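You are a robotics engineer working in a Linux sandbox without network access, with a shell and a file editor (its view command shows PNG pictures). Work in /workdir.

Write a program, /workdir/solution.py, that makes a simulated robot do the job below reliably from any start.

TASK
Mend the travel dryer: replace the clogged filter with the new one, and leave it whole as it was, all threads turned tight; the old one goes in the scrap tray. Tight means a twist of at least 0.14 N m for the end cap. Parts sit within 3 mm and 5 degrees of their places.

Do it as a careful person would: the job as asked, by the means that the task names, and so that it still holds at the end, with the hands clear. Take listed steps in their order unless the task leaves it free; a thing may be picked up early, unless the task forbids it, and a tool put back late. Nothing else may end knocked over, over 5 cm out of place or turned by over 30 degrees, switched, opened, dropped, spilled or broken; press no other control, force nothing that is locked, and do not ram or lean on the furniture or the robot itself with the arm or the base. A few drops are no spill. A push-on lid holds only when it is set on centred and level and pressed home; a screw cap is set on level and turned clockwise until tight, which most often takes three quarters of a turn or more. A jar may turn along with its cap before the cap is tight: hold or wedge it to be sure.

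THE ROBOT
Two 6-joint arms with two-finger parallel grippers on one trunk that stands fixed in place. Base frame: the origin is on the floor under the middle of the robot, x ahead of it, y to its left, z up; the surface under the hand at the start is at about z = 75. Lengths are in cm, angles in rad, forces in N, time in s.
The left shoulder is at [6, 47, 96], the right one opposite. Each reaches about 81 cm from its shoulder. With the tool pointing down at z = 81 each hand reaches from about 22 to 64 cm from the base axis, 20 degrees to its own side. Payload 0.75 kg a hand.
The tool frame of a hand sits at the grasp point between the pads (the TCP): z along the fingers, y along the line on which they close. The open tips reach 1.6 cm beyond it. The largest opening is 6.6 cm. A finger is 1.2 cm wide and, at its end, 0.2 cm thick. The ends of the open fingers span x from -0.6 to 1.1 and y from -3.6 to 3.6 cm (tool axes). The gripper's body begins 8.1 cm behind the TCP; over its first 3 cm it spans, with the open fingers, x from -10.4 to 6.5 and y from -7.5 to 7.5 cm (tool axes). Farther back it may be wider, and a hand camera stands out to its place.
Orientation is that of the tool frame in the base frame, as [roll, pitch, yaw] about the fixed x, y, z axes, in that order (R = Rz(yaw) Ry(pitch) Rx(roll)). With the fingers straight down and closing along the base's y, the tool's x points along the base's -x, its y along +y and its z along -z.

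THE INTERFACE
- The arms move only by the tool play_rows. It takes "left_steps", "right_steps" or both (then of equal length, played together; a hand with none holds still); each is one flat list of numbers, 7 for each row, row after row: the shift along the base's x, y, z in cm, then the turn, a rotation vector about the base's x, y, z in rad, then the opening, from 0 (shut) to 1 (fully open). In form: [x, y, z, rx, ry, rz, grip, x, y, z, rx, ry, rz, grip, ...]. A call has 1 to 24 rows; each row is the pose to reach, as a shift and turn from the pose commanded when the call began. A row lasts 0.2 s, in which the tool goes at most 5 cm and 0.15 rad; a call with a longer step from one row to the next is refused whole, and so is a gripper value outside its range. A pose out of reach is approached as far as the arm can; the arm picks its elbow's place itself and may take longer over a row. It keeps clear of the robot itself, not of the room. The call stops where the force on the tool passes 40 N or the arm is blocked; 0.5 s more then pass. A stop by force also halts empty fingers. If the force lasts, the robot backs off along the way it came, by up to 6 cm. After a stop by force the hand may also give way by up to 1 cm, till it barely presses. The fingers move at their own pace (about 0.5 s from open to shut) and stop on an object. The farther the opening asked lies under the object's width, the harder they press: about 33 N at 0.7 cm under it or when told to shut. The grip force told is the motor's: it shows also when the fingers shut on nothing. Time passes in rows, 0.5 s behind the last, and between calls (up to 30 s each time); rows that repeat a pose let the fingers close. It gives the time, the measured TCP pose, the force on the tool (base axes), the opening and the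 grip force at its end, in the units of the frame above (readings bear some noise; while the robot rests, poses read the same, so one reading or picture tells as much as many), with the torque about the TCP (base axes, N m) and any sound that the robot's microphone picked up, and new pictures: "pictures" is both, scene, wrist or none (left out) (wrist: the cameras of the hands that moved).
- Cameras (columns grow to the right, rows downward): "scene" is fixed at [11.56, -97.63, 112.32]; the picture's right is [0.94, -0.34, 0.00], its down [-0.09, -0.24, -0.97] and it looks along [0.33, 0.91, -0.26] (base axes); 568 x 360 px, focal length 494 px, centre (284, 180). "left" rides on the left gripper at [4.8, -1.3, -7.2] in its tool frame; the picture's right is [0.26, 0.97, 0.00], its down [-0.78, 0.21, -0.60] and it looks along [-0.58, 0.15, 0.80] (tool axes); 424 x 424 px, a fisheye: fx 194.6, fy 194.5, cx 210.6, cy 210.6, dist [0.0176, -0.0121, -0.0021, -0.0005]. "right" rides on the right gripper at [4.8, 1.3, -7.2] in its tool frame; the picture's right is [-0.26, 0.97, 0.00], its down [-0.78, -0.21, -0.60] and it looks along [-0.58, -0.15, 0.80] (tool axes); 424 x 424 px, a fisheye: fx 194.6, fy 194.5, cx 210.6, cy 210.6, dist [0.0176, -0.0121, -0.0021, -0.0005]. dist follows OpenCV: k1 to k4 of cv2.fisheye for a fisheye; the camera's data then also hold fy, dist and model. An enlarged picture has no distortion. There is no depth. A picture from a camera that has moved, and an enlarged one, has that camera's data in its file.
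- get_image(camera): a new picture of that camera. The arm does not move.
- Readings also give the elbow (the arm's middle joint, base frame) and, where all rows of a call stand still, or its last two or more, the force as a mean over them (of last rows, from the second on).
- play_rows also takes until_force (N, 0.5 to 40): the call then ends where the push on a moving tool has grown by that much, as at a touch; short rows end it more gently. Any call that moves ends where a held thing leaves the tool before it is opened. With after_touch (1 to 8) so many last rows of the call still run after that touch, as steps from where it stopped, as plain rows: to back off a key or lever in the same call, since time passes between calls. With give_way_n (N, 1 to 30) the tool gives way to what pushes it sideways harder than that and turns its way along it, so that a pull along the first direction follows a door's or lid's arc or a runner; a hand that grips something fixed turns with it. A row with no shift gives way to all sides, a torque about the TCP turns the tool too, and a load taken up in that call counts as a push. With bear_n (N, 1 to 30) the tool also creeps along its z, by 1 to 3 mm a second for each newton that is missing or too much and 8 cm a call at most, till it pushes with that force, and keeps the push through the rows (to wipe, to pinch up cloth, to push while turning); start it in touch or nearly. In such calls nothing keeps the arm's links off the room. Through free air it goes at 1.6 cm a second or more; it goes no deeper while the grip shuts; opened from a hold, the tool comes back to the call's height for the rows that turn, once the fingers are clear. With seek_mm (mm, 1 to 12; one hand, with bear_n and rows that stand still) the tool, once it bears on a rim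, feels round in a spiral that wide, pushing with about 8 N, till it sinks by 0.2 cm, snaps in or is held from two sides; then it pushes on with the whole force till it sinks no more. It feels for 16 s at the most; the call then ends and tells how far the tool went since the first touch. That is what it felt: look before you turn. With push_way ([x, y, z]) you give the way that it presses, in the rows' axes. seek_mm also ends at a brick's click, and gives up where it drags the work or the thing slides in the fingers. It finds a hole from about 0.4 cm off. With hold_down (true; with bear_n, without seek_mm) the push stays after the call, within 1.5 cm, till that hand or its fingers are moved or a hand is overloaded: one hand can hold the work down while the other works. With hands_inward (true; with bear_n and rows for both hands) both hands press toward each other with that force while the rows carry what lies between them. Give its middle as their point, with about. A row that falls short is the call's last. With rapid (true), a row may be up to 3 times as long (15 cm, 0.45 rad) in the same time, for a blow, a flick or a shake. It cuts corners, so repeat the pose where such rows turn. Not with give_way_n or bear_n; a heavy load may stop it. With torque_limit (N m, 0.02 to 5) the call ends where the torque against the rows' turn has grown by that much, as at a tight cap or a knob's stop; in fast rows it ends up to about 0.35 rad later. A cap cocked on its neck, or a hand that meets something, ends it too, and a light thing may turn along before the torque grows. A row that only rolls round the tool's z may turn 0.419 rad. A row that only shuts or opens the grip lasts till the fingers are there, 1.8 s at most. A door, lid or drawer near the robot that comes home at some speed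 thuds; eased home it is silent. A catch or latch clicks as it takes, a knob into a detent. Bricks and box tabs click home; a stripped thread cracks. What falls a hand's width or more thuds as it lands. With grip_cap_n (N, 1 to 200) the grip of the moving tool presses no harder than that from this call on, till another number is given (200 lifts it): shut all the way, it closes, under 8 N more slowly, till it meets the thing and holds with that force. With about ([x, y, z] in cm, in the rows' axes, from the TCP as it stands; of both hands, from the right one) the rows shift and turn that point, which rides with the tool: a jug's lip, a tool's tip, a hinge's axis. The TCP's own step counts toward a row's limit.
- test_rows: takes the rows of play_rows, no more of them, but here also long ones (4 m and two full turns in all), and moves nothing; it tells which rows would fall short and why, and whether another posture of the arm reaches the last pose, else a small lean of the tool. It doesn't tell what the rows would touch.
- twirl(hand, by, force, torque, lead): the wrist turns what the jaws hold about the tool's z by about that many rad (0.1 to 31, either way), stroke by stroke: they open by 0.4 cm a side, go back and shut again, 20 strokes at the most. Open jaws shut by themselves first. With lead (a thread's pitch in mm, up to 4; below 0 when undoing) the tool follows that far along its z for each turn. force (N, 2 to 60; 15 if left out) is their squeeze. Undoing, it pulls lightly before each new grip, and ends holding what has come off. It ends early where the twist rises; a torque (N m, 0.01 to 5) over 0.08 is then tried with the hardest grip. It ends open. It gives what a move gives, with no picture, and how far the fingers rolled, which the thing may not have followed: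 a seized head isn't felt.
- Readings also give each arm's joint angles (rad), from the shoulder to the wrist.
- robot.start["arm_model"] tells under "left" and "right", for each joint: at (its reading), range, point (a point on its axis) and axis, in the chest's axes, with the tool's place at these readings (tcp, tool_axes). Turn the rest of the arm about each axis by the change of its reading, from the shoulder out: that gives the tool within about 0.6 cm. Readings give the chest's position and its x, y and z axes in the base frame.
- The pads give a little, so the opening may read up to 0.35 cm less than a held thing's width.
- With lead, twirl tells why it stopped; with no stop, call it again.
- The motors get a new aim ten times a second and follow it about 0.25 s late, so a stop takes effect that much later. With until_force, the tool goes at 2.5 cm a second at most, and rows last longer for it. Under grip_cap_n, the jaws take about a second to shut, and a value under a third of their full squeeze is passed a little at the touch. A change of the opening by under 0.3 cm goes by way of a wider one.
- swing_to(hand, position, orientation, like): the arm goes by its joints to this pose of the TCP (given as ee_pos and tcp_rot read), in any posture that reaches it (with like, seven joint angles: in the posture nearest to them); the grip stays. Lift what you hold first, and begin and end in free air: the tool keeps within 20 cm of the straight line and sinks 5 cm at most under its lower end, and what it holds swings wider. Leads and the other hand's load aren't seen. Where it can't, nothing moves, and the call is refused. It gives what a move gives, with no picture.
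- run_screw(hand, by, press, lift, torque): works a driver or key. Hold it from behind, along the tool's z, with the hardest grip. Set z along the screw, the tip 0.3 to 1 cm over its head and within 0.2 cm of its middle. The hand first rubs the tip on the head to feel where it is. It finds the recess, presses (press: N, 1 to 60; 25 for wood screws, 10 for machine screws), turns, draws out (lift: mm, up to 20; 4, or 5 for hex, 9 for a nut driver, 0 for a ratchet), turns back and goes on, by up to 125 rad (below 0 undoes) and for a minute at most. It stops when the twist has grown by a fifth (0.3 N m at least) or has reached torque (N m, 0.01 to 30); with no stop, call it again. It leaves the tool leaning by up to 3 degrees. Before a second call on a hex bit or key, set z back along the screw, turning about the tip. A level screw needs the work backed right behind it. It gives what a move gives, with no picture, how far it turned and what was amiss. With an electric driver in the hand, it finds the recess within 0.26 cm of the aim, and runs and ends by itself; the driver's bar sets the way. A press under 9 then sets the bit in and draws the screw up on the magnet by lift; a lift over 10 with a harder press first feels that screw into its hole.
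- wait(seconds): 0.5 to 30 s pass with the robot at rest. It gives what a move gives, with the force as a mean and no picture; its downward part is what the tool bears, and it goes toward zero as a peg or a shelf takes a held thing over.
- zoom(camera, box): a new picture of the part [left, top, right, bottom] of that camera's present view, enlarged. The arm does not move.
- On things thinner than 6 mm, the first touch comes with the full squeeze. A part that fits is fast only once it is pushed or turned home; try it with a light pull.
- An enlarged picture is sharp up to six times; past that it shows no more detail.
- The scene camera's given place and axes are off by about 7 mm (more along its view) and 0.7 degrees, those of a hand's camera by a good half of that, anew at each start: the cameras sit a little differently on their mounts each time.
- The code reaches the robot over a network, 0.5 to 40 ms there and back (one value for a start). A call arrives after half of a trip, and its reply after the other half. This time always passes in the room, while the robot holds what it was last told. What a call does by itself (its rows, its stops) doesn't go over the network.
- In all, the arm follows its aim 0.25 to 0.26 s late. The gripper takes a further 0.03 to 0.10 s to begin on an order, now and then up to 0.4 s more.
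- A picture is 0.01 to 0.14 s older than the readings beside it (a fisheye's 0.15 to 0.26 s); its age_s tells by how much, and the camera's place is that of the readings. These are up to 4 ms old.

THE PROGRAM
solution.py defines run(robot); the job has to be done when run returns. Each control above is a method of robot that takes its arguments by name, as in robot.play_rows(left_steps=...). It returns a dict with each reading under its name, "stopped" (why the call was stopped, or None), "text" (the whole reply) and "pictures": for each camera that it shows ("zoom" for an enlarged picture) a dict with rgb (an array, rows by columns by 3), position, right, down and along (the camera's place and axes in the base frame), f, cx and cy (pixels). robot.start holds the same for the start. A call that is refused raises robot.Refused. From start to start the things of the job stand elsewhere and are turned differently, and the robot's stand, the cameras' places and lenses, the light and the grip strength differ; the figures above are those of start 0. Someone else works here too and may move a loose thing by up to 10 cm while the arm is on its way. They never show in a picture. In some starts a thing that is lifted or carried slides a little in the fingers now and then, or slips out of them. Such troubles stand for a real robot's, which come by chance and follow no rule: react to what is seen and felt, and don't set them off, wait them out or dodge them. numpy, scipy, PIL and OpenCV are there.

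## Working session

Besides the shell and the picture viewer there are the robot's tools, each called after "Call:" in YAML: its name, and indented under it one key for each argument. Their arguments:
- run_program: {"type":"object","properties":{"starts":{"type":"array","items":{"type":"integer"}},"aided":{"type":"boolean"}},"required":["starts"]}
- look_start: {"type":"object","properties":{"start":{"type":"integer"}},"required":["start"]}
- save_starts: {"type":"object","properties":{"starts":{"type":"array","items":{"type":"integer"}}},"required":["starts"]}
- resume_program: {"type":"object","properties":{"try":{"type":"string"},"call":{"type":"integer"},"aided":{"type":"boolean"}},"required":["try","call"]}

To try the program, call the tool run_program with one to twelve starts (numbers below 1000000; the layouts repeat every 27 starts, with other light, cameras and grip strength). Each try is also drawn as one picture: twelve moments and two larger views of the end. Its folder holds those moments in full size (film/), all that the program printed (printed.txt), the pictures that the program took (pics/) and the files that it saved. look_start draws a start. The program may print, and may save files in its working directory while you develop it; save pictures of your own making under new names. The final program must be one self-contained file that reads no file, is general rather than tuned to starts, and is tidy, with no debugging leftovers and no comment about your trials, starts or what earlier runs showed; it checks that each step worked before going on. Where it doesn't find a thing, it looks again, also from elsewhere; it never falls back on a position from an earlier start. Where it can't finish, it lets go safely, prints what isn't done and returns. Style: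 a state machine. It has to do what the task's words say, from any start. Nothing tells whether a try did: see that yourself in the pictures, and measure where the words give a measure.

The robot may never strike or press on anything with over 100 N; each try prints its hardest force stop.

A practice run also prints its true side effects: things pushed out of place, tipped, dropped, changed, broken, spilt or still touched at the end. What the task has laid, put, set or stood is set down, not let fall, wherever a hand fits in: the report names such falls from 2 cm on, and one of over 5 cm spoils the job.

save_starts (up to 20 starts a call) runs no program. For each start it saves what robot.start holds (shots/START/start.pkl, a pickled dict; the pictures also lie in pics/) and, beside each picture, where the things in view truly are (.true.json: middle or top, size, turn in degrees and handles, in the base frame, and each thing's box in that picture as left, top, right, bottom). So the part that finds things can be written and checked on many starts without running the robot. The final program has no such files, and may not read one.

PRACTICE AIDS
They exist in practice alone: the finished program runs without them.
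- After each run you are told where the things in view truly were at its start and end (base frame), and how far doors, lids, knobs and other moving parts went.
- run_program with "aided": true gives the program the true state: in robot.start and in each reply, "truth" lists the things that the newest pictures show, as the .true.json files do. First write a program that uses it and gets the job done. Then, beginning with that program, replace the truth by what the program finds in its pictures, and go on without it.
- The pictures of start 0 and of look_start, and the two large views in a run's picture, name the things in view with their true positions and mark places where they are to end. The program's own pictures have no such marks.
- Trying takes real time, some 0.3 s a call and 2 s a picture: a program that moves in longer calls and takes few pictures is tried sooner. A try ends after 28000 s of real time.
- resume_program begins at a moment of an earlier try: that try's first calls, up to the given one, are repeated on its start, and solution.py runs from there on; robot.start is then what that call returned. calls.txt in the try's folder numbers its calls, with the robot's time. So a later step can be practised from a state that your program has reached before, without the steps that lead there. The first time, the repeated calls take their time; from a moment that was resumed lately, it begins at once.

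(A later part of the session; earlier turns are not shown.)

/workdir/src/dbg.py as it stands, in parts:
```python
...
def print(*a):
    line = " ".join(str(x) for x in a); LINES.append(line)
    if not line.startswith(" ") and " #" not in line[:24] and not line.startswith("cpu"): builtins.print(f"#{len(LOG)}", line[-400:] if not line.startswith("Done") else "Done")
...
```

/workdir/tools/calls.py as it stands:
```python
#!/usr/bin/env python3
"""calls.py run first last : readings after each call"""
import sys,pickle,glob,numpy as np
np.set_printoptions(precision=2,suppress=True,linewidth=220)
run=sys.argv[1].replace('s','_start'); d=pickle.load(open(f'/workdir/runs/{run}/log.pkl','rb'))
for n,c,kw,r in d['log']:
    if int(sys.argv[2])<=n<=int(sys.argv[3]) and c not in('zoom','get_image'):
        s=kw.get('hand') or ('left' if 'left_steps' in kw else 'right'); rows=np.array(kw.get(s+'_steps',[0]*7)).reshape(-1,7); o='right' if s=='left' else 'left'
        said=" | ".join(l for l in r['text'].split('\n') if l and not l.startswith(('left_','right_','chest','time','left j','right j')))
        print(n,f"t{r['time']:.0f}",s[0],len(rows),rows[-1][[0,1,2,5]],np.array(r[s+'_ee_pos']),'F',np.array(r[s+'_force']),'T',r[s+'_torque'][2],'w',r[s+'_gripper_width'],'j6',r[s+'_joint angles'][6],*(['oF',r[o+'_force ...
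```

Call:
run_program:
  starts: [0,1,2,3,4,5,6,7,9,11,13,14]

```text
start 0: the program ran to its end; ended at 422 s after 230 calls; force stops 0; side effects: none; picture: runs/034_start0/film.png
truly, at the start (base frame, cm): cordless travel dryer middle [28.4, 1.4, 83.4], turned -80.0 degrees; new filter middle [37.6, 24.1, 76.5], turned -123.0 degrees; end cap middle [27.7, 5.2, 92.5], turned -80.0 degrees; scrap tray top [39.0, -20.8, 75.4], turned -61.0 degrees; scrap tray middle [39.0, -20.8, 76.4], turned -61.0 degrees; old toothbrush middle [51.0, -3.5, 75.8], turned -10.0 degrees; brush-cleaning rake middle [50.1, 3.0, 75.7], turned 10.0 degrees; sponge middle [50.0, 20.0, 76.6]
truly, at the end (base frame, cm): cordless travel dryer middle [28.4, 1.4, 83.4], turned -79.0 degrees; end cap middle [27.7, 5.3, 93.1], turned 33.0 degrees; clogged filter middle [38.9, -19.7, 76.9], turned -131.0 degrees; scrap tray top [39.0, -20.8, 75.4], turned -61.0 degrees; scrap tray middle [39.0, -20.8, 76.4], turned -61.0 degrees; brush-cleaning rake middle [50.1, 3.0, 75.7], turned 10.0 degrees; sponge middle [50.0, 20.0, 76.6]; old toothbrush middle [51.0, -3.5, 75.8], turned -10.0 degrees; lilac hairbrush middle [55.6, 11.0, 76.4], turned 3.0 degrees; dryer leaflet middle [66.5, -28.5, 88.3], turned -90.0 degrees
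truly, parts that move: spray bottle trigger turns from 0 (shut) to 20 (open) degrees: -0 at the start, -0 to -0 on the way, -0 at the end; hair dryer switch slides from 0 (shut) to 24 (open) mm: -0 at the start, -0 to -0 on the way, -0 at the end
#0 PLAN ('cap', True, -1)
#216 DROPPED end cap [27.6  4.9 97.6] 0.02 
#216 Trouble: the end cap slipped out of the left hand
#230 Done

start 1: the program ran to its end; ended at 348 s after 192 calls; force stops 0; side effects: none; picture: runs/034_start1/film.png
truly, at the start (base frame, cm): cordless travel dryer middle [29.1, -0.6, 83.4], turned -128.0 degrees; new filter middle [26.1, 15.6, 76.5], turned -76.0 degrees; end cap middle [31.5, 2.5, 92.5], turned -128.0 degrees; scrap tray top [31.1, -22.4, 75.4], turned -68.0 degrees; scrap tray middle [31.1, -22.4, 76.4], turned -68.0 degrees; brush-cleaning rake middle [50.1, 3.0, 75.7], turned 10.0 degrees; sponge middle [50.0, 20.0, 76.6]; old toothbrush middle [51.0, -3.5, 75.8], turned -10.0 degrees
truly, at the end (base frame, cm): cordless travel dryer middle [29.0, -0.5, 83.4], turned -127.0 degrees; mesh cage middle [31.4, 2.7, 92.7], turned -148.0 degrees; end cap middle [35.0, 19.5, 76.7], turned -2.0 degrees; clogged filter middle [31.4, -22.0, 76.9], turned -95.0 degrees; scrap tray top [31.1, -22.4, 75.4], turned -68.0 degrees; brush-cleaning rake middle [50.1, 3.0, 75.7], turned 10.0 degrees; scrap tray middle [31.1, -22.4, 76.4], turned -68.0 degrees; old toothbrush middle [51.0, -3.5, 75.8], turned -10.0 degrees; sponge middle [50.0, 20.0, 76.6]; lilac hairbrush middle [55.6, 11.0, 76.4], turned 3.0 degrees; dryer leaflet middle [66.5, -28.5, 88.3], turned -90.0 degrees; plastic cup middle [65.5, 20.0, 80.0], turned -90.0 degrees
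truly, parts that move: spray bottle trigger turns from 0 (shut) to 20 (open) degrees: -0 at the start, -0 to -0 on the way, -0 at the end; hair dryer switch slides from 0 (shut) to 24 (open) mm: -0 at the start, -0 to -0 on the way, -0 at the end
#0 PLAN ('cage', True, -1)
#178 DROPPED mesh cage [31.4  2.4 96.9] 0.01 
#178 Trouble: the mesh cage slipped out of the left hand
#192 Done

start 2: the program ran to its end; ended at 326 s after 169 calls; force stops 0; side effects: none; picture: runs/034_start2/film.png
truly, at the start (base frame, cm): cordless travel dryer middle [31.8, 2.6, 83.4], turned -101.0 degrees; new filter middle [40.5, 24.9, 76.5], turned 145.0 degrees; end cap middle [32.5, 6.5, 92.5], turned -101.0 degrees; scrap tray top [35.5, -21.3, 75.4], turned -122.0 degrees; scrap tray middle [35.5, -21.3, 76.4], turned -122.0 degrees; sponge middle [50.0, 20.0, 76.6]; old toothbrush middle [51.0, -3.5, 75.8], turned -10.0 degrees; brush-cleaning rake middle [50.1, 3.0, 75.7], turned 10.0 degrees; lilac hairbrush middle [55.6, 11.0, 76.4], turned 3.0 degrees; hair dryer plug middle [52.8, 42.5, 79.1], turned -90.0 degrees; plastic cup middle [65.5, 20.0, 80.0], turned -90.0 degrees
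truly, at the end (base frame, cm): cordless travel dryer middle [31.6, 2.8, 83.4], turned -100.0 degrees; new filter middle [41.1, 23.7, 76.5], turned -162.0 degrees; mesh cage middle [38.4, 34.5, 75.9], turned -114.0 degrees; end cap middle [31.0, 23.5, 76.7], turned 11.0 degrees; clogged filter middle [35.8, -21.5, 76.9], turned -152.0 degrees; scrap tray top [35.5, -21.3, 75.4], turned -122.0 degrees; brush-cleaning rake middle [50.1, 3.0, 75.7], turned 10.0 degrees; sponge middle [50.0, 20.0, 76.6]; scrap tray middle [35.5, -21.3, 76.4], turned -122.0 degrees; old toothbrush middle [51.0, -3.5, 75.8], turned -10.0 degrees; lilac hairbrush middle [55.6, 11.0, 76.4], turned 3.0 degrees; plastic cup middle [65.5, 20.0, 80.0], turned -90.0 degrees; dryer leaflet middle [66.5, -28.5, 88.3], turned -90.0 degrees
truly, parts that move: spray bottle trigger turns from 0 (shut) to 20 (open) degrees: -0 at the start, -0 to -0 on the way, -0 at the end; hair dryer switch slides from 0 (shut) to 24 (open) mm: -0 at the start, -0 to -0 on the way, -0 at the end
#0 PLAN ('new', True, 30)
#155 DROPPED new filter [33.8  9.  97. ] 0.02 heard: thud
#155 Trouble: the new filter slipped out of the left hand
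#169 Done

start 3: the program ran to its end; ended at 184 s after 93 calls; force stops 0; side effects: none; picture: runs/034_start3/film.png
truly, at the start (base frame, cm): cordless travel dryer middle [28.7, -2.5, 83.4], turned -131.0 degrees; new filter middle [37.1, 15.0, 76.5], turned 44.0 degrees; end cap middle [31.3, 0.4, 92.5], turned -131.0 degrees; scrap tray top [31.5, -26.4, 75.4], turned -114.0 degrees; scrap tray middle [31.5, -26.4, 76.4], turned -114.0 degrees; old toothbrush middle [51.0, -3.5, 75.8], turned -10.0 degrees; brush-cleaning rake middle [50.1, 3.0, 75.7], turned 10.0 degrees; sponge middle [50.0, 20.0, 76.6]; dryer leaflet middle [66.5, -28.5, 88.3], turned -90.0 degrees
truly, at the end (base frame, cm): cordless travel dryer middle [28.9, -2.7, 83.4], turned -130.0 degrees; new filter middle [37.1, 15.0, 76.5], turned 44.0 degrees; end cap middle [31.5, 0.3, 93.1], turned -65.0 degrees; scrap tray top [31.5, -26.4, 75.4], turned -114.0 degrees; scrap tray middle [31.5, -26.4, 76.4], turned -114.0 degrees; brush-cleaning rake middle [50.1, 3.0, 75.7], turned 10.0 degrees; old toothbrush middle [51.0, -3.5, 75.8], turned -10.0 degrees; sponge middle [50.0, 20.0, 76.6]; lilac hairbrush middle [55.6, 11.0, 76.4], turned 3.0 degrees; dryer leaflet middle [66.5, -28.5, 88.3], turned -90.0 degrees; plastic cup middle [65.5, 20.0, 80.0], turned -90.0 degrees
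truly, parts that move: spray bottle trigger turns from 0 (shut) to 20 (open) degrees: -0 at the start, -0 to -0 on the way, -0 at the end
#0 PLAN ('cap', False, 4.5)
#79 DROPPED end cap [31.5  0.4 99.6] 0.0 
#79 Trouble: the end cap slipped out of the left hand
#93 Done

start 4: the program ran to its end; ended at 255 s after 137 calls; force stops 0; side effects: hd old was dropped, not set down; picture: runs/034_start4/film.png
truly, at the start (base frame, cm): cordless travel dryer middle [33.2, 4.5, 83.4], turned -66.0 degrees; new filter middle [37.3, 31.8, 76.5], turned 52.0 degrees; end cap middle [31.6, 8.1, 92.5], turned -66.0 degrees; scrap tray top [47.2, -17.0, 75.4], turned -77.0 degrees; scrap tray middle [47.2, -17.0, 76.4], turned -77.0 degrees; sponge middle [55.0, 25.0, 76.6]; brush-cleaning rake middle [55.1, 8.0, 75.7], turned 10.0 degrees; old toothbrush middle [56.0, 1.5, 75.8], turned -10.0 degrees; lilac hairbrush middle [60.6, 16.0, 76.4], turned 3.0 degrees
truly, at the end (base frame, cm): cordless travel dryer middle [32.8, 4.8, 83.4], turned -65.0 degrees; new filter middle [37.3, 31.8, 76.5], turned 52.0 degrees; mesh cage middle [27.4, 32.9, 75.9], turned -94.0 degrees; end cap middle [31.5, 24.1, 76.7], turned 20.0 degrees; clogged filter middle [60.2, -36.6, 77.1], turned 95.0 degrees; scrap tray top [47.2, -17.0, 75.4], turned -77.0 degrees; brush-cleaning rake middle [55.1, 8.0, 75.7], turned 10.0 degrees; old toothbrush middle [56.0, 1.5, 75.8], turned -10.0 degrees; sponge middle [55.0, 25.0, 76.6]; scrap tray middle [47.2, -17.0, 76.4], turned -77.0 degrees; lilac hairbrush middle [60.6, 16.0, 76.4], turned 3.0 degrees
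truly, parts that move: spray bottle trigger turns from 0 (shut) to 20 (open) degrees: -0 at the start, -0 to -0 on the way, -0 at the end; top left table drawer slides from 0 (shut) to 344 (open) mm: 0 at the start, 0 to 0 on the way, 0 at the end; centre table drawer slides from 0 (shut) to 344 (open) mm: 0 at the start, 0 to 0 on the way, 0 at the end; hair dryer switch slides from 0 (shut) to 24 (open) mm: -0 at the start, -0 to -0 on the way, -0 at the end
#0 PLAN ('clogged', False, 7)
#125 DROPPED clogged filter [32.9  3.2 95.2] 0.0 heard: thud
#125 Trouble: the clogged filter slipped out of the right hand
#137 Done

start 5: the program ran to its end; ended at 408 s after 250 calls; force stops 0; side effects: none; picture: runs/034_start5/film.png
truly, at the start (base frame, cm): cordless travel dryer middle [32.9, 7.0, 83.4], turned -39.0 degrees; new filter middle [30.6, 21.7, 76.5], turned -97.0 degrees; end cap middle [29.9, 9.5, 92.5], turned -39.0 degrees; scrap tray top [30.5, -14.8, 75.4], turned -75.0 degrees; scrap tray middle [30.5, -14.8, 76.4], turned -75.0 degrees; old toothbrush middle [56.0, 6.5, 75.8], turned -10.0 degrees; brush-cleaning rake middle [55.1, 13.0, 75.7], turned 10.0 degrees
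truly, at the end (base frame, cm): cordless travel dryer middle [32.9, 7.4, 83.4], turned -39.0 degrees; new filter middle [29.7, 10.0, 92.5], turned -96.0 degrees; mesh cage middle [38.8, 22.6, 75.9], turned -81.0 degrees; end cap middle [34.8, 32.6, 76.7], turned 116.0 degrees; clogged filter middle [30.5, -14.5, 76.9], turned -10.0 degrees; scrap tray top [30.5, -14.8, 75.4], turned -75.0 degrees; scrap tray middle [30.5, -14.8, 76.4], turned -75.0 degrees; sponge middle [55.0, 30.0, 76.6]; brush-cleaning rake middle [55.1, 13.0, 75.7], turned 10.0 degrees
truly, parts that move: top left table drawer slides from 0 (shut) to 344 (open) mm: 0 at the start, 0 to 0 on the way, 0 at the end; centre table drawer slides from 0 (shut) to 344 (open) mm: 0 at the start, 0 to 0 on the way, 0 at the end; spray bottle trigger turns from 0 (shut) to 20 (open) degrees: -0 at the start, -0 to -0 on the way, -0 at the end
#0 PLAN ('cap', True, 33)
#171 Trouble: the new filter does not sit right
#209 Trouble: something lies askew on the dryer
#244 Trouble: something lies askew on the dryer
#250 Not done: insert new filter, put cage back, put cap back, tighten cap, finish

start 6: the program ran to its end; ended at 258 s after 137 calls; force stops 0; side effects: none; picture: runs/034_start6/film.png
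truly, at the start (base frame, cm): cordless travel dryer middle [33.0, 9.4, 83.4], turned -96.0 degrees; new filter middle [38.8, 30.1, 76.5], turned 75.0 degrees; end cap middle [33.4, 13.3, 92.5], turned -96.0 degrees; scrap tray top [31.2, -14.6, 75.4], turned -80.0 degrees; scrap tray middle [31.2, -14.6, 76.4], turned -80.0 degrees; old toothbrush middle [51.0, 1.5, 75.8], turned -10.0 degrees; brush-cleaning rake middle [50.1, 8.0, 75.7], turned 10.0 degrees; sponge middle [50.0, 25.0, 76.6]; spray bottle trigger middle [65.3, 49.5, 97.5], turned to -0.0 degrees (shut 0.0, open 20.0)
truly, at the end (base frame, cm): cordless travel dryer middle [32.8, 9.5, 83.4], turned -96.0 degrees; new filter middle [38.8, 30.1, 76.5], turned 75.0 degrees; mesh cage middle [38.0, 37.5, 75.9], turned -42.0 degrees; end cap middle [30.2, 30.8, 76.7], turned 16.0 degrees; clogged filter middle [33.3, 13.6, 92.5], turned -78.0 degrees; scrap tray top [31.2, -14.6, 75.4], turned -80.0 degrees; sponge middle [50.0, 25.0, 76.6]; brush-cleaning rake middle [50.1, 8.0, 75.7], turned 10.0 degrees; old toothbrush middle [51.0, 1.5, 75.8], turned -10.0 degrees; scrap tray middle [31.2, -14.6, 76.4], turned -80.0 degrees; lilac hairbrush middle [55.6, 16.0, 76.4], turned 3.0 degrees; plastic cup middle [65.5, 25.0, 80.0], turned -90.0 degrees; dryer leaflet middle [66.5, -23.5, 88.3], turned -90.0 degrees
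truly, parts that move: spray bottle trigger turns from 0 (shut) to 20 (open) degrees: -0 at the start, -0 to -0 on the way, -0 at the end; hair dryer switch slides from 0 (shut) to 24 (open) mm: -0 at the start, -0 to -0 on the way, -0 at the end
#0 PLAN ('clogged', False, 2.8)
#125 DROPPED clogged filter [33.  13.5 97. ] 0.01 
#125 Trouble: the clogged filter slipped out of the right hand
#137 Done

start 7: the program ran to its end; ended at 213 s after 105 calls; force stops 0; side effects: none; picture: runs/034_start7/film.png
truly, at the start (base frame, cm): cordless travel dryer middle [27.2, -5.5, 83.4], turned -74.0 degrees; new filter middle [29.4, 9.8, 76.5], turned -176.0 degrees; end cap middle [26.1, -1.7, 92.5], turned -74.0 degrees; scrap tray top [31.3, -28.3, 75.4], turned -118.0 degrees; scrap tray middle [31.3, -28.3, 76.4], turned -118.0 degrees; old toothbrush middle [51.0, -8.5, 75.8], turned -10.0 degrees; brush-cleaning rake middle [50.1, -2.0, 75.7], turned 10.0 degrees; sponge middle [50.0, 15.0, 76.6]
truly, at the end (base frame, cm): cordless travel dryer middle [27.1, -5.5, 83.4], turned -73.0 degrees; new filter middle [29.4, 9.8, 76.5], turned -176.0 degrees; mesh cage middle [35.8, 4.2, 75.9], turned -156.0 degrees; end cap middle [28.0, 21.2, 76.7], turned 42.0 degrees; clogged filter middle [25.9, -1.7, 91.9], turned -47.0 degrees; scrap tray top [31.3, -28.3, 75.4], turned -118.0 degrees; scrap tray middle [31.3, -28.3, 76.4], turned -118.0 degrees; brush-cleaning rake middle [50.1, -2.0, 75.7], turned 10.0 degrees; old toothbrush middle [51.0, -8.5, 75.8], turned -10.0 degrees; sponge middle [50.0, 15.0, 76.6]; lilac hairbrush middle [55.6, 6.0, 76.4], turned 3.0 degrees; dryer leaflet middle [68.5, -33.5, 88.3], turned -89.0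 degrees
truly, parts that move: spray bottle trigger turns from 0 (shut) to 20 (open) degrees: -0 at the start, -0 to -0 on the way, -0 at the end
#0 PLAN ('cage', False, 8)
#91 DROPPED mesh cage [32.4  4.2 98.9] 0.0 heard: thud
#91 Trouble: the mesh cage slipped out of the left hand
#105 Done

start 9: the program ran to its end; ended at 206 s after 112 calls; force stops 0; side effects: none; picture: runs/034_start9/film.png
truly, at the start (base frame, cm): cordless travel dryer middle [33.3, 10.9, 83.4], turned -145.0 degrees; new filter middle [36.3, 34.1, 76.5], turned -113.0 degrees; end cap middle [36.5, 13.1, 92.5], turned -145.0 degrees; scrap tray top [46.0, -10.0, 75.4], turned -68.0 degrees; mint hairbrush middle [67.6, -44.8, 76.4], turned 6.0 degrees; pink hairbrush middle [67.9, -56.8, 76.4], turned -5.0 degrees; top right table drawer middle [40.6, -54.4, 61.9], slid to 0.0 (shut 0.0, open 34.4); sponge middle [55.0, 30.0, 76.6]; long hair tangle middle [72.4, -56.7, 78.2]; round hair tangle middle [75.6, -43.8, 78.2]; brush-cleaning rake middle [55.1, 13.0, 75.7], turned 10.0 degrees
truly, at the end (base frame, cm): cordless travel dryer middle [33.2, 10.8, 83.4], turned -144.0 degrees; new filter middle [36.3, 34.1, 76.5], turned -113.0 degrees; mesh cage middle [36.2, 13.1, 92.7], turned -142.0 degrees; end cap middle [29.7, 26.1, 76.7], turned -10.0 degrees; scrap tray top [46.0, -10.0, 75.4], turned -68.0 degrees; brush-cleaning rake middle [55.1, 13.0, 75.7], turned 10.0 degrees; old toothbrush middle [56.0, 6.5, 75.8], turned -10.0 degrees; sponge middle [55.0, 30.0, 76.6]; lilac hairbrush middle [60.6, 21.0, 76.4], turned 3.0 degrees; scrap tray middle [46.0, -10.0, 76.4], turned -68.0 degrees; plastic cup middle [70.5, 30.0, 80.0], turned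 -90.0 degrees
truly, parts that move: top right table drawer slides from 0 (shut) to 344 (open) mm: 0 at the start, 0 to 0 on the way, 0 at the end; spray bottle trigger turns from 0 (shut) to 20 (open) degrees: -0 at the start, -0 to -0 on the way, -0 at the end; top left table drawer slides from 0 (shut) to 344 (open) mm: 0 at the start, 0 to 0 on the way, 0 at the end; centre table drawer slides from 0 (shut) to 344 (open) mm: 0 at the start, 0 to 0 on the way, 0 at the end; middle left table drawer slides from 0 (shut) to 344 (open) mm: 0 at the start, 0 to 0 on the way, 0 at the end
#0 PLAN ('cage', False, 2.8)
#97 DROPPED mesh cage [36.6 13.3 96.6] 0.0 
#97 Trouble: the mesh cage slipped out of the left hand
#112 Done

start 11: the program ran to its end; ended at 177 s after 86 calls; force stops 0; side effects: none; picture: runs/034_start11/film.png
truly, at the start (base frame, cm): cordless travel dryer middle [25.3, 1.5, 83.4], turned -84.0 degrees; new filter middle [38.4, 3.2, 76.5], turned -167.0 degrees; end cap middle [24.9, 5.4, 92.5], turned -84.0 degrees; scrap tray top [27.0, -20.1, 75.4], turned -108.0 degrees; scrap tray middle [27.0, -20.1, 76.4], turned -108.0 degrees; sponge middle [50.0, 20.0, 76.6]; old toothbrush middle [51.0, -3.5, 75.8], turned -10.0 degrees; brush-cleaning rake middle [50.1, 3.0, 75.7], turned 10.0 degrees; lilac hairbrush middle [55.6, 11.0, 76.4], turned 3.0 degrees; dryer leaflet middle [66.5, -28.5, 88.3], turned -90.0 degrees; hair dryer plug middle [52.8, 42.5, 79.1], turned -90.0 degrees; plastic cup middle [65.5, 20.0, 80.0], turned -90.0 degrees
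truly, at the end (base frame, cm): cordless travel dryer middle [25.0, 1.7, 83.4], turned -83.0 degrees; new filter middle [38.4, 3.2, 76.5], turned -167.0 degrees; mesh cage middle [24.6, 5.6, 92.7], turned -36.0 degrees; end cap middle [20.1, 22.9, 78.0], turned -89.0 degrees; scrap tray top [27.0, -20.1, 75.4], turned -108.0 degrees; scrap tray middle [27.0, -20.1, 76.4], turned -108.0 degrees; brush-cleaning rake middle [50.1, 3.0, 75.7], turned 10.0 degrees; sponge middle [50.0, 20.0, 76.6]; old toothbrush middle [51.0, -3.5, 75.8], turned -10.0 degrees; dryer leaflet middle [66.5, -28.5, 88.3], turned -90.0 degrees; lilac hairbrush middle [55.6, 11.0, 76.4], turned 3.0 degrees
truly, parts that move: spray bottle trigger turns from 0 (shut) to 20 (open) degrees: -0 at the start, -0 to -0 on the way, -0 at the end
#0 PLAN ('cap', False, 9)
#72 DROPPED end cap [ 29.4  10.1 100.4] 0.0 
#72 Trouble: the end cap slipped out of the left hand
#86 Done

start 13: the program ran to its end; ended at 210 s after 108 calls; force stops 0; side effects: none; picture: runs/034_start13/film.png
truly, at the start (base frame, cm): cordless travel dryer middle [27.9, 12.1, 83.4], turned -123.0 degrees; new filter middle [28.5, 37.0, 76.5], turned -178.0 degrees; end cap middle [30.0, 15.3, 92.5], turned -123.0 degrees; scrap tray top [35.1, -9.0, 75.4], turned -67.0 degrees; pink hairbrush middle [62.9, -51.8, 76.4], turned -5.0 degrees; mint hairbrush middle [62.6, -39.8, 76.4], turned 6.0 degrees; long hair tangle middle [67.4, -51.7, 78.2]; flat hair tangle middle [66.7, -39.5, 78.2]; round hair tangle middle [70.6, -38.8, 78.2]
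truly, at the end (base frame, cm): cordless travel dryer middle [27.5, 12.4, 83.4], turned -122.0 degrees; new filter middle [28.5, 37.0, 76.5], turned -178.0 degrees; mesh cage middle [36.5, 25.2, 75.9], turned -119.0 degrees; end cap middle [35.2, 32.6, 76.7], turned 1.0 degrees; clogged filter middle [29.6, 15.8, 91.9], turned -122.0 degrees; scrap tray top [35.1, -9.0, 75.4], turned -67.0 degrees; brush-cleaning rake middle [50.1, 18.0, 75.7], turned 10.0 degrees; old toothbrush middle [51.0, 11.5, 75.8], turned -10.0 degrees; sponge middle [50.0, 35.0, 76.6]; scrap tray middle [35.1, -9.0, 76.4], turned -67.0 degrees; lilac hairbrush middle [55.6, 26.0, 76.4], turned 3.0 degrees
truly, parts that move: spray bottle trigger turns from 0 (shut) to 20 (open) degrees: -0 at the start, -0 to -0 on the way, -0 at the end; hair dryer switch slides from 0 (shut) to 24 (open) mm: -0 at the start, -0 to -0 on the way, -0 at the end
#0 PLAN ('cage', False, 16)
#94 DROPPED mesh cage [ 38.9  27.8 100. ] 0.0 heard: thud
#94 Trouble: the mesh cage slipped out of the left hand
#108 Done

start 14: the program ran to its end; ended at 181 s after 90 calls; force stops 0; side effects: none; picture: runs/034_start14/film.png
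truly, at the start (base frame, cm): cordless travel dryer middle [25.3, 6.5, 83.4], turned -85.0 degrees; new filter middle [36.7, -1.4, 76.5], turned -111.0 degrees; end cap middle [25.0, 10.4, 92.5], turned -85.0 degrees; scrap tray top [38.2, -15.4, 75.4], turned -86.0 degrees; scrap tray middle [38.2, -15.4, 76.4], turned -86.0 degrees; sponge middle [50.0, 25.0, 76.6]; old toothbrush middle [51.0, 1.5, 75.8], turned -10.0 degrees; brush-cleaning rake middle [50.1, 8.0, 75.7], turned 10.0 degrees; spray bottle trigger middle [65.3, 49.5, 97.5], turned to -0.0 degrees (shut 0.0, open 20.0); hair dryer plug middle [52.8, 47.5, 79.1], turned -90.0 degrees; lilac hairbrush middle [55.6, 16.0, 76.4], turned 3.0 degrees; plastic cup middle [65.5, 25.0, 80.0], turned -90.0 degrees
truly, at the end (base frame, cm): cordless travel dryer middle [25.2, 6.7, 83.4], turned -85.0 degrees; new filter middle [36.7, -1.4, 76.5], turned -111.0 degrees; mesh cage middle [24.8, 10.7, 92.7], turned -84.0 degrees; end cap middle [34.1, 19.3, 76.7], turned 69.0 degrees; scrap tray top [38.2, -15.4, 75.4], turned -86.0 degrees; scrap tray middle [38.2, -15.4, 76.4], turned -86.0 degrees; brush-cleaning rake middle [50.1, 8.0, 75.7], turned 10.0 degrees; sponge middle [50.0, 25.0, 76.6]; old toothbrush middle [51.0, 1.5, 75.8], turned -10.0 degrees; lilac hairbrush middle [55.6, 16.0, 76.4], turned 3.0 degrees; dryer leaflet middle [66.5, -23.5, 88.3], turned -90.0 degrees
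truly, parts that move: spray bottle trigger turns from 0 (shut) to 20 (open) degrees: -0 at the start, -0 to -0 on the way, -0 at the end; hair dryer switch slides from 0 (shut) to 24 (open) mm: -0 at the start, -0 to -0 on the way, -0 at the end
#0 PLAN ('cap', False, 17)
#76 DROPPED end cap [ 35.4  20.9 100.8] 0.02 heard: thud
#76 Trouble: the end cap slipped out of the left hand
#90 Done
```

```bash
cd /workdir; sed -n '/^insert_new_filter/,/^recover/p' runs/034_start5/debug.txt | grep -v "see dryer:" | cut -c1-210 | head -70; python3 tools/calls.py 034s5 152 171 | cut -c1-160
```

```text
insert_new_filter #128 t=243
hold #128 t=243
    #129 t=246 r swing_to p=[42.45 -4.14 94.53] F=[-11.9, -7.2, 1.5] T=[-0.1, -0.02, -0.04] w=6.61 gf=0.1 j6=-2.129 
    lean right [-0.6 -5.1 -0. ] [30.78 10.32 93.16]
    #136 t=260 r {'grip_cap_n': 200} p=[39.17  2.53 88.65] F=[8.1, 4.7, 0.2] T=[-0.01, -0.05, 0.05] w=3.05 gf=33.0 j6=-2.143 
  #139 see empty neck: [31.15 10.51 91.21] d=[ 0.2   0.03 -0.32] tilt=[0.3 0.8] share=0.90 
  #144 see new filter: [31.05 22.21 77.8 ] d=[ 0.13  0.02 -0.2 ] tilt=[2.2 1.3] share=0.85 
    lean left [-5.  -0.1 -0.1] [31.3  22.37 77.76]
  #146 see new filter: [31.4  22.42 77.74] d=[ 0.1   0.05 -0.03] tilt=[0.1 0.2] share=0.88 
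  #148 see new filter: [31.42 22.41 77.69] d=[ 0.02 -0.02 -0.05] tilt=[-0.   0.2] share=0.90 
  #150 see new filter: [31.36 22.43 77.7 ] d=[-0.06  0.02  0.01] tilt=[0.2 0.1] share=0.89 
  #152 see new filter: [31.31 22.46 77.72] d=[-0.06  0.03  0.02] tilt=[ 0.4 -0.1] share=0.90 
    #153 t=282 l {'grip_cap_n': 24} p=[31.3  22.54 78.21] F=[0.5, -0.1, 0.3] T=[-0.02, -0.04, -0.05] w=4.03 gf=22.0 j6=0.761 
put_on_dryer #154 t=284 empty neck filter in the neck
hold #154 t=284
  #157 see new filter: [31.28 10.75 97.65] d=[0.07 0.03 0.01] tilt=[0.3 0.1] share=0.78 
    load True [-0.09  0.03  0.48] [-0.   0.5] 4.03
  #157 see dryer's neck: [30.98 10.56 91.53] d=[-0.17  0.06  0.  ] tilt=[0. 0.] share=1.00 
  #159 see new filter: [31.23 10.38 95.72] d=[-0. -0.  0.] tilt=[-0.5 -0. ] share=0.86 
    load True [-0.09  0.02  0.48] [-0.   0.4] 4.03
  #159 see dryer's neck: [31.03 10.62 91.53] d=[0.05 0.06 0.  ] tilt=[0. 0.] share=1.00 
    off [ 0.23 -0.24  1.19] [-0.5 -0. ] F [ 2.  -3.2  1.1]
  #161 see new filter: [30.84 10.63 94.73] d=[ 0.  0. -0.] tilt=[ 0.1 -0. ] share=0.85 
    load True [-0.09  0.02  0.48] [0.  0.4] 4.03
  #161 see dryer's neck: [31.   10.63 91.53] d=[-0.03  0.01  0.  ] tilt=[0. 0.] share=1.00 
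    off [-0.16  0.    0.21] [ 0.1 -0. ] F [ 1.8 -2.8 -1. ]
  #163 see new filter: [30.85 10.66 94.89] d=[-0. -0.  0.] tilt=[ 0.1 -0.2] share=0.85 
    load True [-0.09  0.02  0.47] [-0.   0.4] 4.03
  #163 see dryer's neck: [31.01 10.6  91.53] d=[ 0.01 -0.03  0.  ] tilt=[0. 0.] share=1.00 
    off [-0.16  0.07  0.36] [ 0.1 -0.2] F [-2.2  3.3 -1.6]
  #165 see new filter: [31.   10.6  95.08] d=[ 0.  0. -0.] tilt=[0.2 0.1] share=0.84 
    load True [-0.09  0.02  0.48] [-0.   0.4] 4.03
  #165 see dryer's neck: [31.04 10.5  91.53] d=[ 0.03 -0.09  0.  ] tilt=[0. 0.] share=1.00 
    off [-0.05  0.09  0.56] [0.2 0.1] F [-0.3 -1.1  0.2]
  #167 see filter in the neck: [31.15 10.44 94.33] d=[-0.  0.  0.] tilt=[-0.3  0.6] share=0.84 
    load True [-0.09  0.03  0.47] [-0.   0.4] 4.03
  #167 see dryer's neck: [31.08 10.56 91.53] d=[0.04 0.05 0.  ] tilt=[0. 0.] share=1.00 
    off [ 0.08 -0.15 -0.2 ] [-0.3  0.6] F [ 1.4 -2.6  7.6]
    #168 t=304 l {'bear_n': 5, 'push_way': [0, 0, -1]} p=[31.11 10.41 94.78] F=[0.8, -0.6, 7.5] T=[0.03, 0.19, -0.03] w=4.03 gf=21.9 j6=1.03 
  #171 see filter in the neck: [30.62 10.95 93.58] d=[-0.47  0.4   0.45] tilt=[-11.8  11.2] share=0.85 
Trouble: the new filter does not sit right
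recover #171 t=307
153 t282 l 3 [0. 0. 0. 0.] [31.3  22.54 78.21] F [ 0.5 -0.1  0.3] T -0.05 w 4.03 j6 0.761 
154 t284 l 6 [0.  0.  3.5 0. ] [31.45 22.33 81.63] F [ 2.1 -2.4 -2. ] T 0.01 w 4.03 j6 0.752 
155 t286 l 8 [ 0.    0.   15.37  0.  ] [31.52 22.15 96.86] F [ 1.7 -1.  -0.5] T 0.0 w 4.03 j6 0.716 
156 t288 l 6 [ -0.39 -11.65   1.16   0.1 ] [31.19 10.72 98.13] F [-3.7  7.3 -1.9] T -0.1 w 4.03 j6 1.012 
158 t290 l 7 [-0.3  -0.19 -1.92  0.  ] [31.14 10.35 96.19] F [ 2.  -3.2  1.1] T -0.04 w 4.03 j6 1.031 
160 t292 l 6 [-0.2   0.24 -0.79 -0.  ] [30.75 10.6  95.21] F [ 1.8 -2.8 -1. ] T 0.06 w 4.03 j6 1.03 
162 t294 l 5 [0.16 0.   0.19 0.  ] [30.77 10.63 95.36] F [-2.2  3.3 -1.6] T 0.01 w 4.03 j6 1.03 
164 t297 l 5 [ 0.15 -0.06  0.04  0.  ] [30.92 10.57 95.56] F [-0.3 -1.1  0.2] T 0.05 w 4.03 j6 1.03 
166 t300 l 14 [ 0.03 -0.09 -1.36 -0.  ] [31.06 10.42 94.8 ] F [ 1.4 -2.6  7.6] T -0.02 w 4.03 j6 1.03 
168 t304 l 10 [0. 0. 0. 0.] [31.11 10.41 94.78] F [ 0.8 -0.6  7.5] T -0.03 w 4.03 j6 1.03 
169 t305 l 3 [0. 0. 0. 0.] [31.17 10.37 94.63] F [ 1.3 -1.1  2.6] T -0.04 w 5.96 j6 1.03 
170 t307 l 8 [0.   0.   2.45 0.  ] [31.18 10.35 96.28] F [ 4.3 -8.   0.3] T 0.03 w 5.96 j6 1.028 
```

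```bash
cd /workdir; cat > tools/seats.py <<'E'
#!/usr/bin/env python3
import sys,glob,re,numpy as np
np.set_printoptions(precision=2,suppress=True,linewidth=200)
vec=lambda s:np.array(s.split(),float)
for f in sorted(sum((glob.glob(f'/workdir/runs/{a}_*/debug.txt') for a in sys.argv[1:]),[])):
    T=open(f).read(); out=[]
    for seg in T.split('\nput_on_dryer')[1:]:
        seg=re.split(r'\n(?:put_cage_back|put_cap_back|finish|recover)',seg)[0]
        m=re.search(r"'bear_n': 5.*?p=\[(.*?)\]",seg)
        if not m: continue
        before=seg[:m.start()]; offs=re.findall(r'off \[(.*?)\].*F \[(.*?)\]',before); o=vec(offs[-1][0]); F=vec(offs[-1][1])
        top=vec(re.findall(r'see (?:filter in|mesh|end)[^:]*: \[(.*?)\]',before)[-1]); ld=vec(re.findall(r'load True \[(.*?)\]',before)[-1])
        sink=vec(m[1])[2]-ld[2]-top[2]
        after=re.findall(r'see (?:filter in|mesh|end)[^:]*: \[.*?\] d=\[(.*?)\]',seg[m.end():])
        out.append(f"n{len(offs)} xy{np.hypot(*o[:2]):.2f} z{o[2]:+.2f} F{F[2]:+.0f} end{o[2]+sink:+.2f}")
    print(f.split('/')[-2][:3],f.split('_start')[1].split('/')[0].ljust(6),' | '.join(out))
E
python3 tools/seats.py 029 030 034
```

```text
029 11     n3 xy0.07 z-0.86 F+0 end-1.39 | n4 xy0.19 z+0.69 F-1 end+0.05 | n9 xy0.01 z-0.43 F+4 end-0.44
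029 17     n3 xy0.05 z-0.87 F-1 end-1.42 | n3 xy0.03 z+0.89 F-1 end-0.04 | n6 xy0.04 z-0.45 F+7 end-0.45
029 21     n6 xy0.08 z-0.55 F+1 end-1.42 | n4 xy0.07 z+1.03 F+1 end-0.07 | n4 xy0.04 z-0.47 F+2 end-0.49
029 29     n3 xy0.08 z-0.73 F-2 end-1.17 | n6 xy0.11 z+0.85 F-0 end-0.09 | n3 xy0.03 z-0.45 F+5 end-0.46
029 33     n4 xy0.07 z-0.28 F+2 end-1.43 | n3 xy0.18 z+0.78 F-2 end-0.07 | n4 xy0.04 z-0.45 F+8 end-0.45
029 34     n4 xy0.06 z-0.61 F+3 end-1.38 | n3 xy0.05 z+0.95 F+2 end-0.00 | n5 xy0.02 z-0.41 F+4 end-0.42
029 35     n3 xy0.06 z-0.76 F+0 end-1.58 | n6 xy0.10 z+1.04 F+2 end+0.02 | n5 xy0.03 z-0.42 F+6 end-0.42
029 37     n3 xy0.05 z-0.79 F+0 end-1.37 | n5 xy0.14 z+0.83 F-2 end-0.04 | n3 xy0.02 z-0.42 F+4 end-0.42
029 39     n3 xy0.05 z-0.75 F+2 end-1.43 | n6 xy0.11 z+1.02 F-2 end-0.05 | n3 xy0.02 z-0.43 F+8 end-0.42
029 40     n3 xy0.06 z-0.82 F-2 end-1.38 | n3 xy0.02 z+0.75 F+0 end-0.05 | n4 xy0.03 z-0.40 F+8 end-0.40
029 5      n3 xy0.07 z-0.85 F-1 end-1.51 | n4 xy0.05 z+1.00 F+1 end-0.11 | n3 xy0.04 z-0.48 F+2 end-0.47
029 53     n3 xy0.04 z-0.87 F-0 end-1.39 | n3 xy0.10 z+0.86 F+1 end+0.00 | n8 xy0.04 z-0.39 F+6 end-0.39
030 1015   n3 xy0.03 z-0.84 F+1 end-1.41 | n3 xy0.07 z+0.78 F-0 end-0.02 | n7 xy0.03 z-0.40 F+2 end-0.43
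030 11116  n6 xy0.07 z-0.82 F+0 end-1.41 | n4 xy0.14 z+0.98 F+2 end-0.06 | n3 xy0.03 z-0.44 F+4 end-0.44
030 139    n3 xy0.04 z-0.71 F+0 end-1.46 | n4 xy0.09 z+0.89 F+0 end-0.08 | n4 xy0.05 z-0.47 F+7 end-0.47
030 210003 n3 xy0.06 z-0.79 F-1 end-1.41 | n3 xy0.16 z+0.78 F+0 end-0.07 | n4 xy0.04 z-0.47 F+5 end-0.47
030 27074  n3 xy0.04 z-0.60 F-0 end-1.41 | n3 xy0.13 z+0.91 F+0 end-0.03 | n6 xy0.02 z-0.41 F+4 end-0.41
030 312    
030 324052 n3 xy0.05 z-0.69 F+1 end+0.28 | n4 xy0.12 z+0.90 F+1 end-0.04 | n4 xy0.03 z-0.45 F+5 end-0.45
030 4068   n3 xy0.06 z-0.74 F+0 end-1.44 | n3 xy0.07 z+0.84 F+1 end-0.07 | n5 xy0.04 z-0.46 F+4 end-0.46
030 540054 n6 xy0.01 z-0.75 F+0 end-1.43 | n3 xy0.13 z+1.01 F-0 end-0.08 | n4 xy0.03 z-0.46 F+2 end-0.48
030 809974 n3 xy0.04 z-0.71 F-0 end-1.41 | n3 xy0.10 z+1.09 F+0 end-0.05 | n3 xy0.04 z-0.44 F+4 end-0.47
030 81103  n4 xy0.07 z-0.77 F+2 end-1.42 | n3 xy0.12 z+0.90 F+0 end-0.03 | n4 xy0.02 z-0.40 F+3 end-0.42
030 899994 n4 xy0.04 z-1.03 F+1 end-1.39 | n3 xy0.11 z+0.98 F+1 end+0.05 | n5 xy0.03 z-0.44 F+5 end-0.47
034 0      n5 xy0.07 z-0.71 F-0 end-1.38 | n3 xy0.15 z+0.55 F-2 end-0.04
034 1      n3 xy0.05 z-0.77 F+0 end-1.45
034 11     
034 13     
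034 14     
034 2      
034 3      
034 4      
034 5      n5 xy0.17 z-0.20 F+8 end-0.22
034 6      
034 7      
034 9      
```

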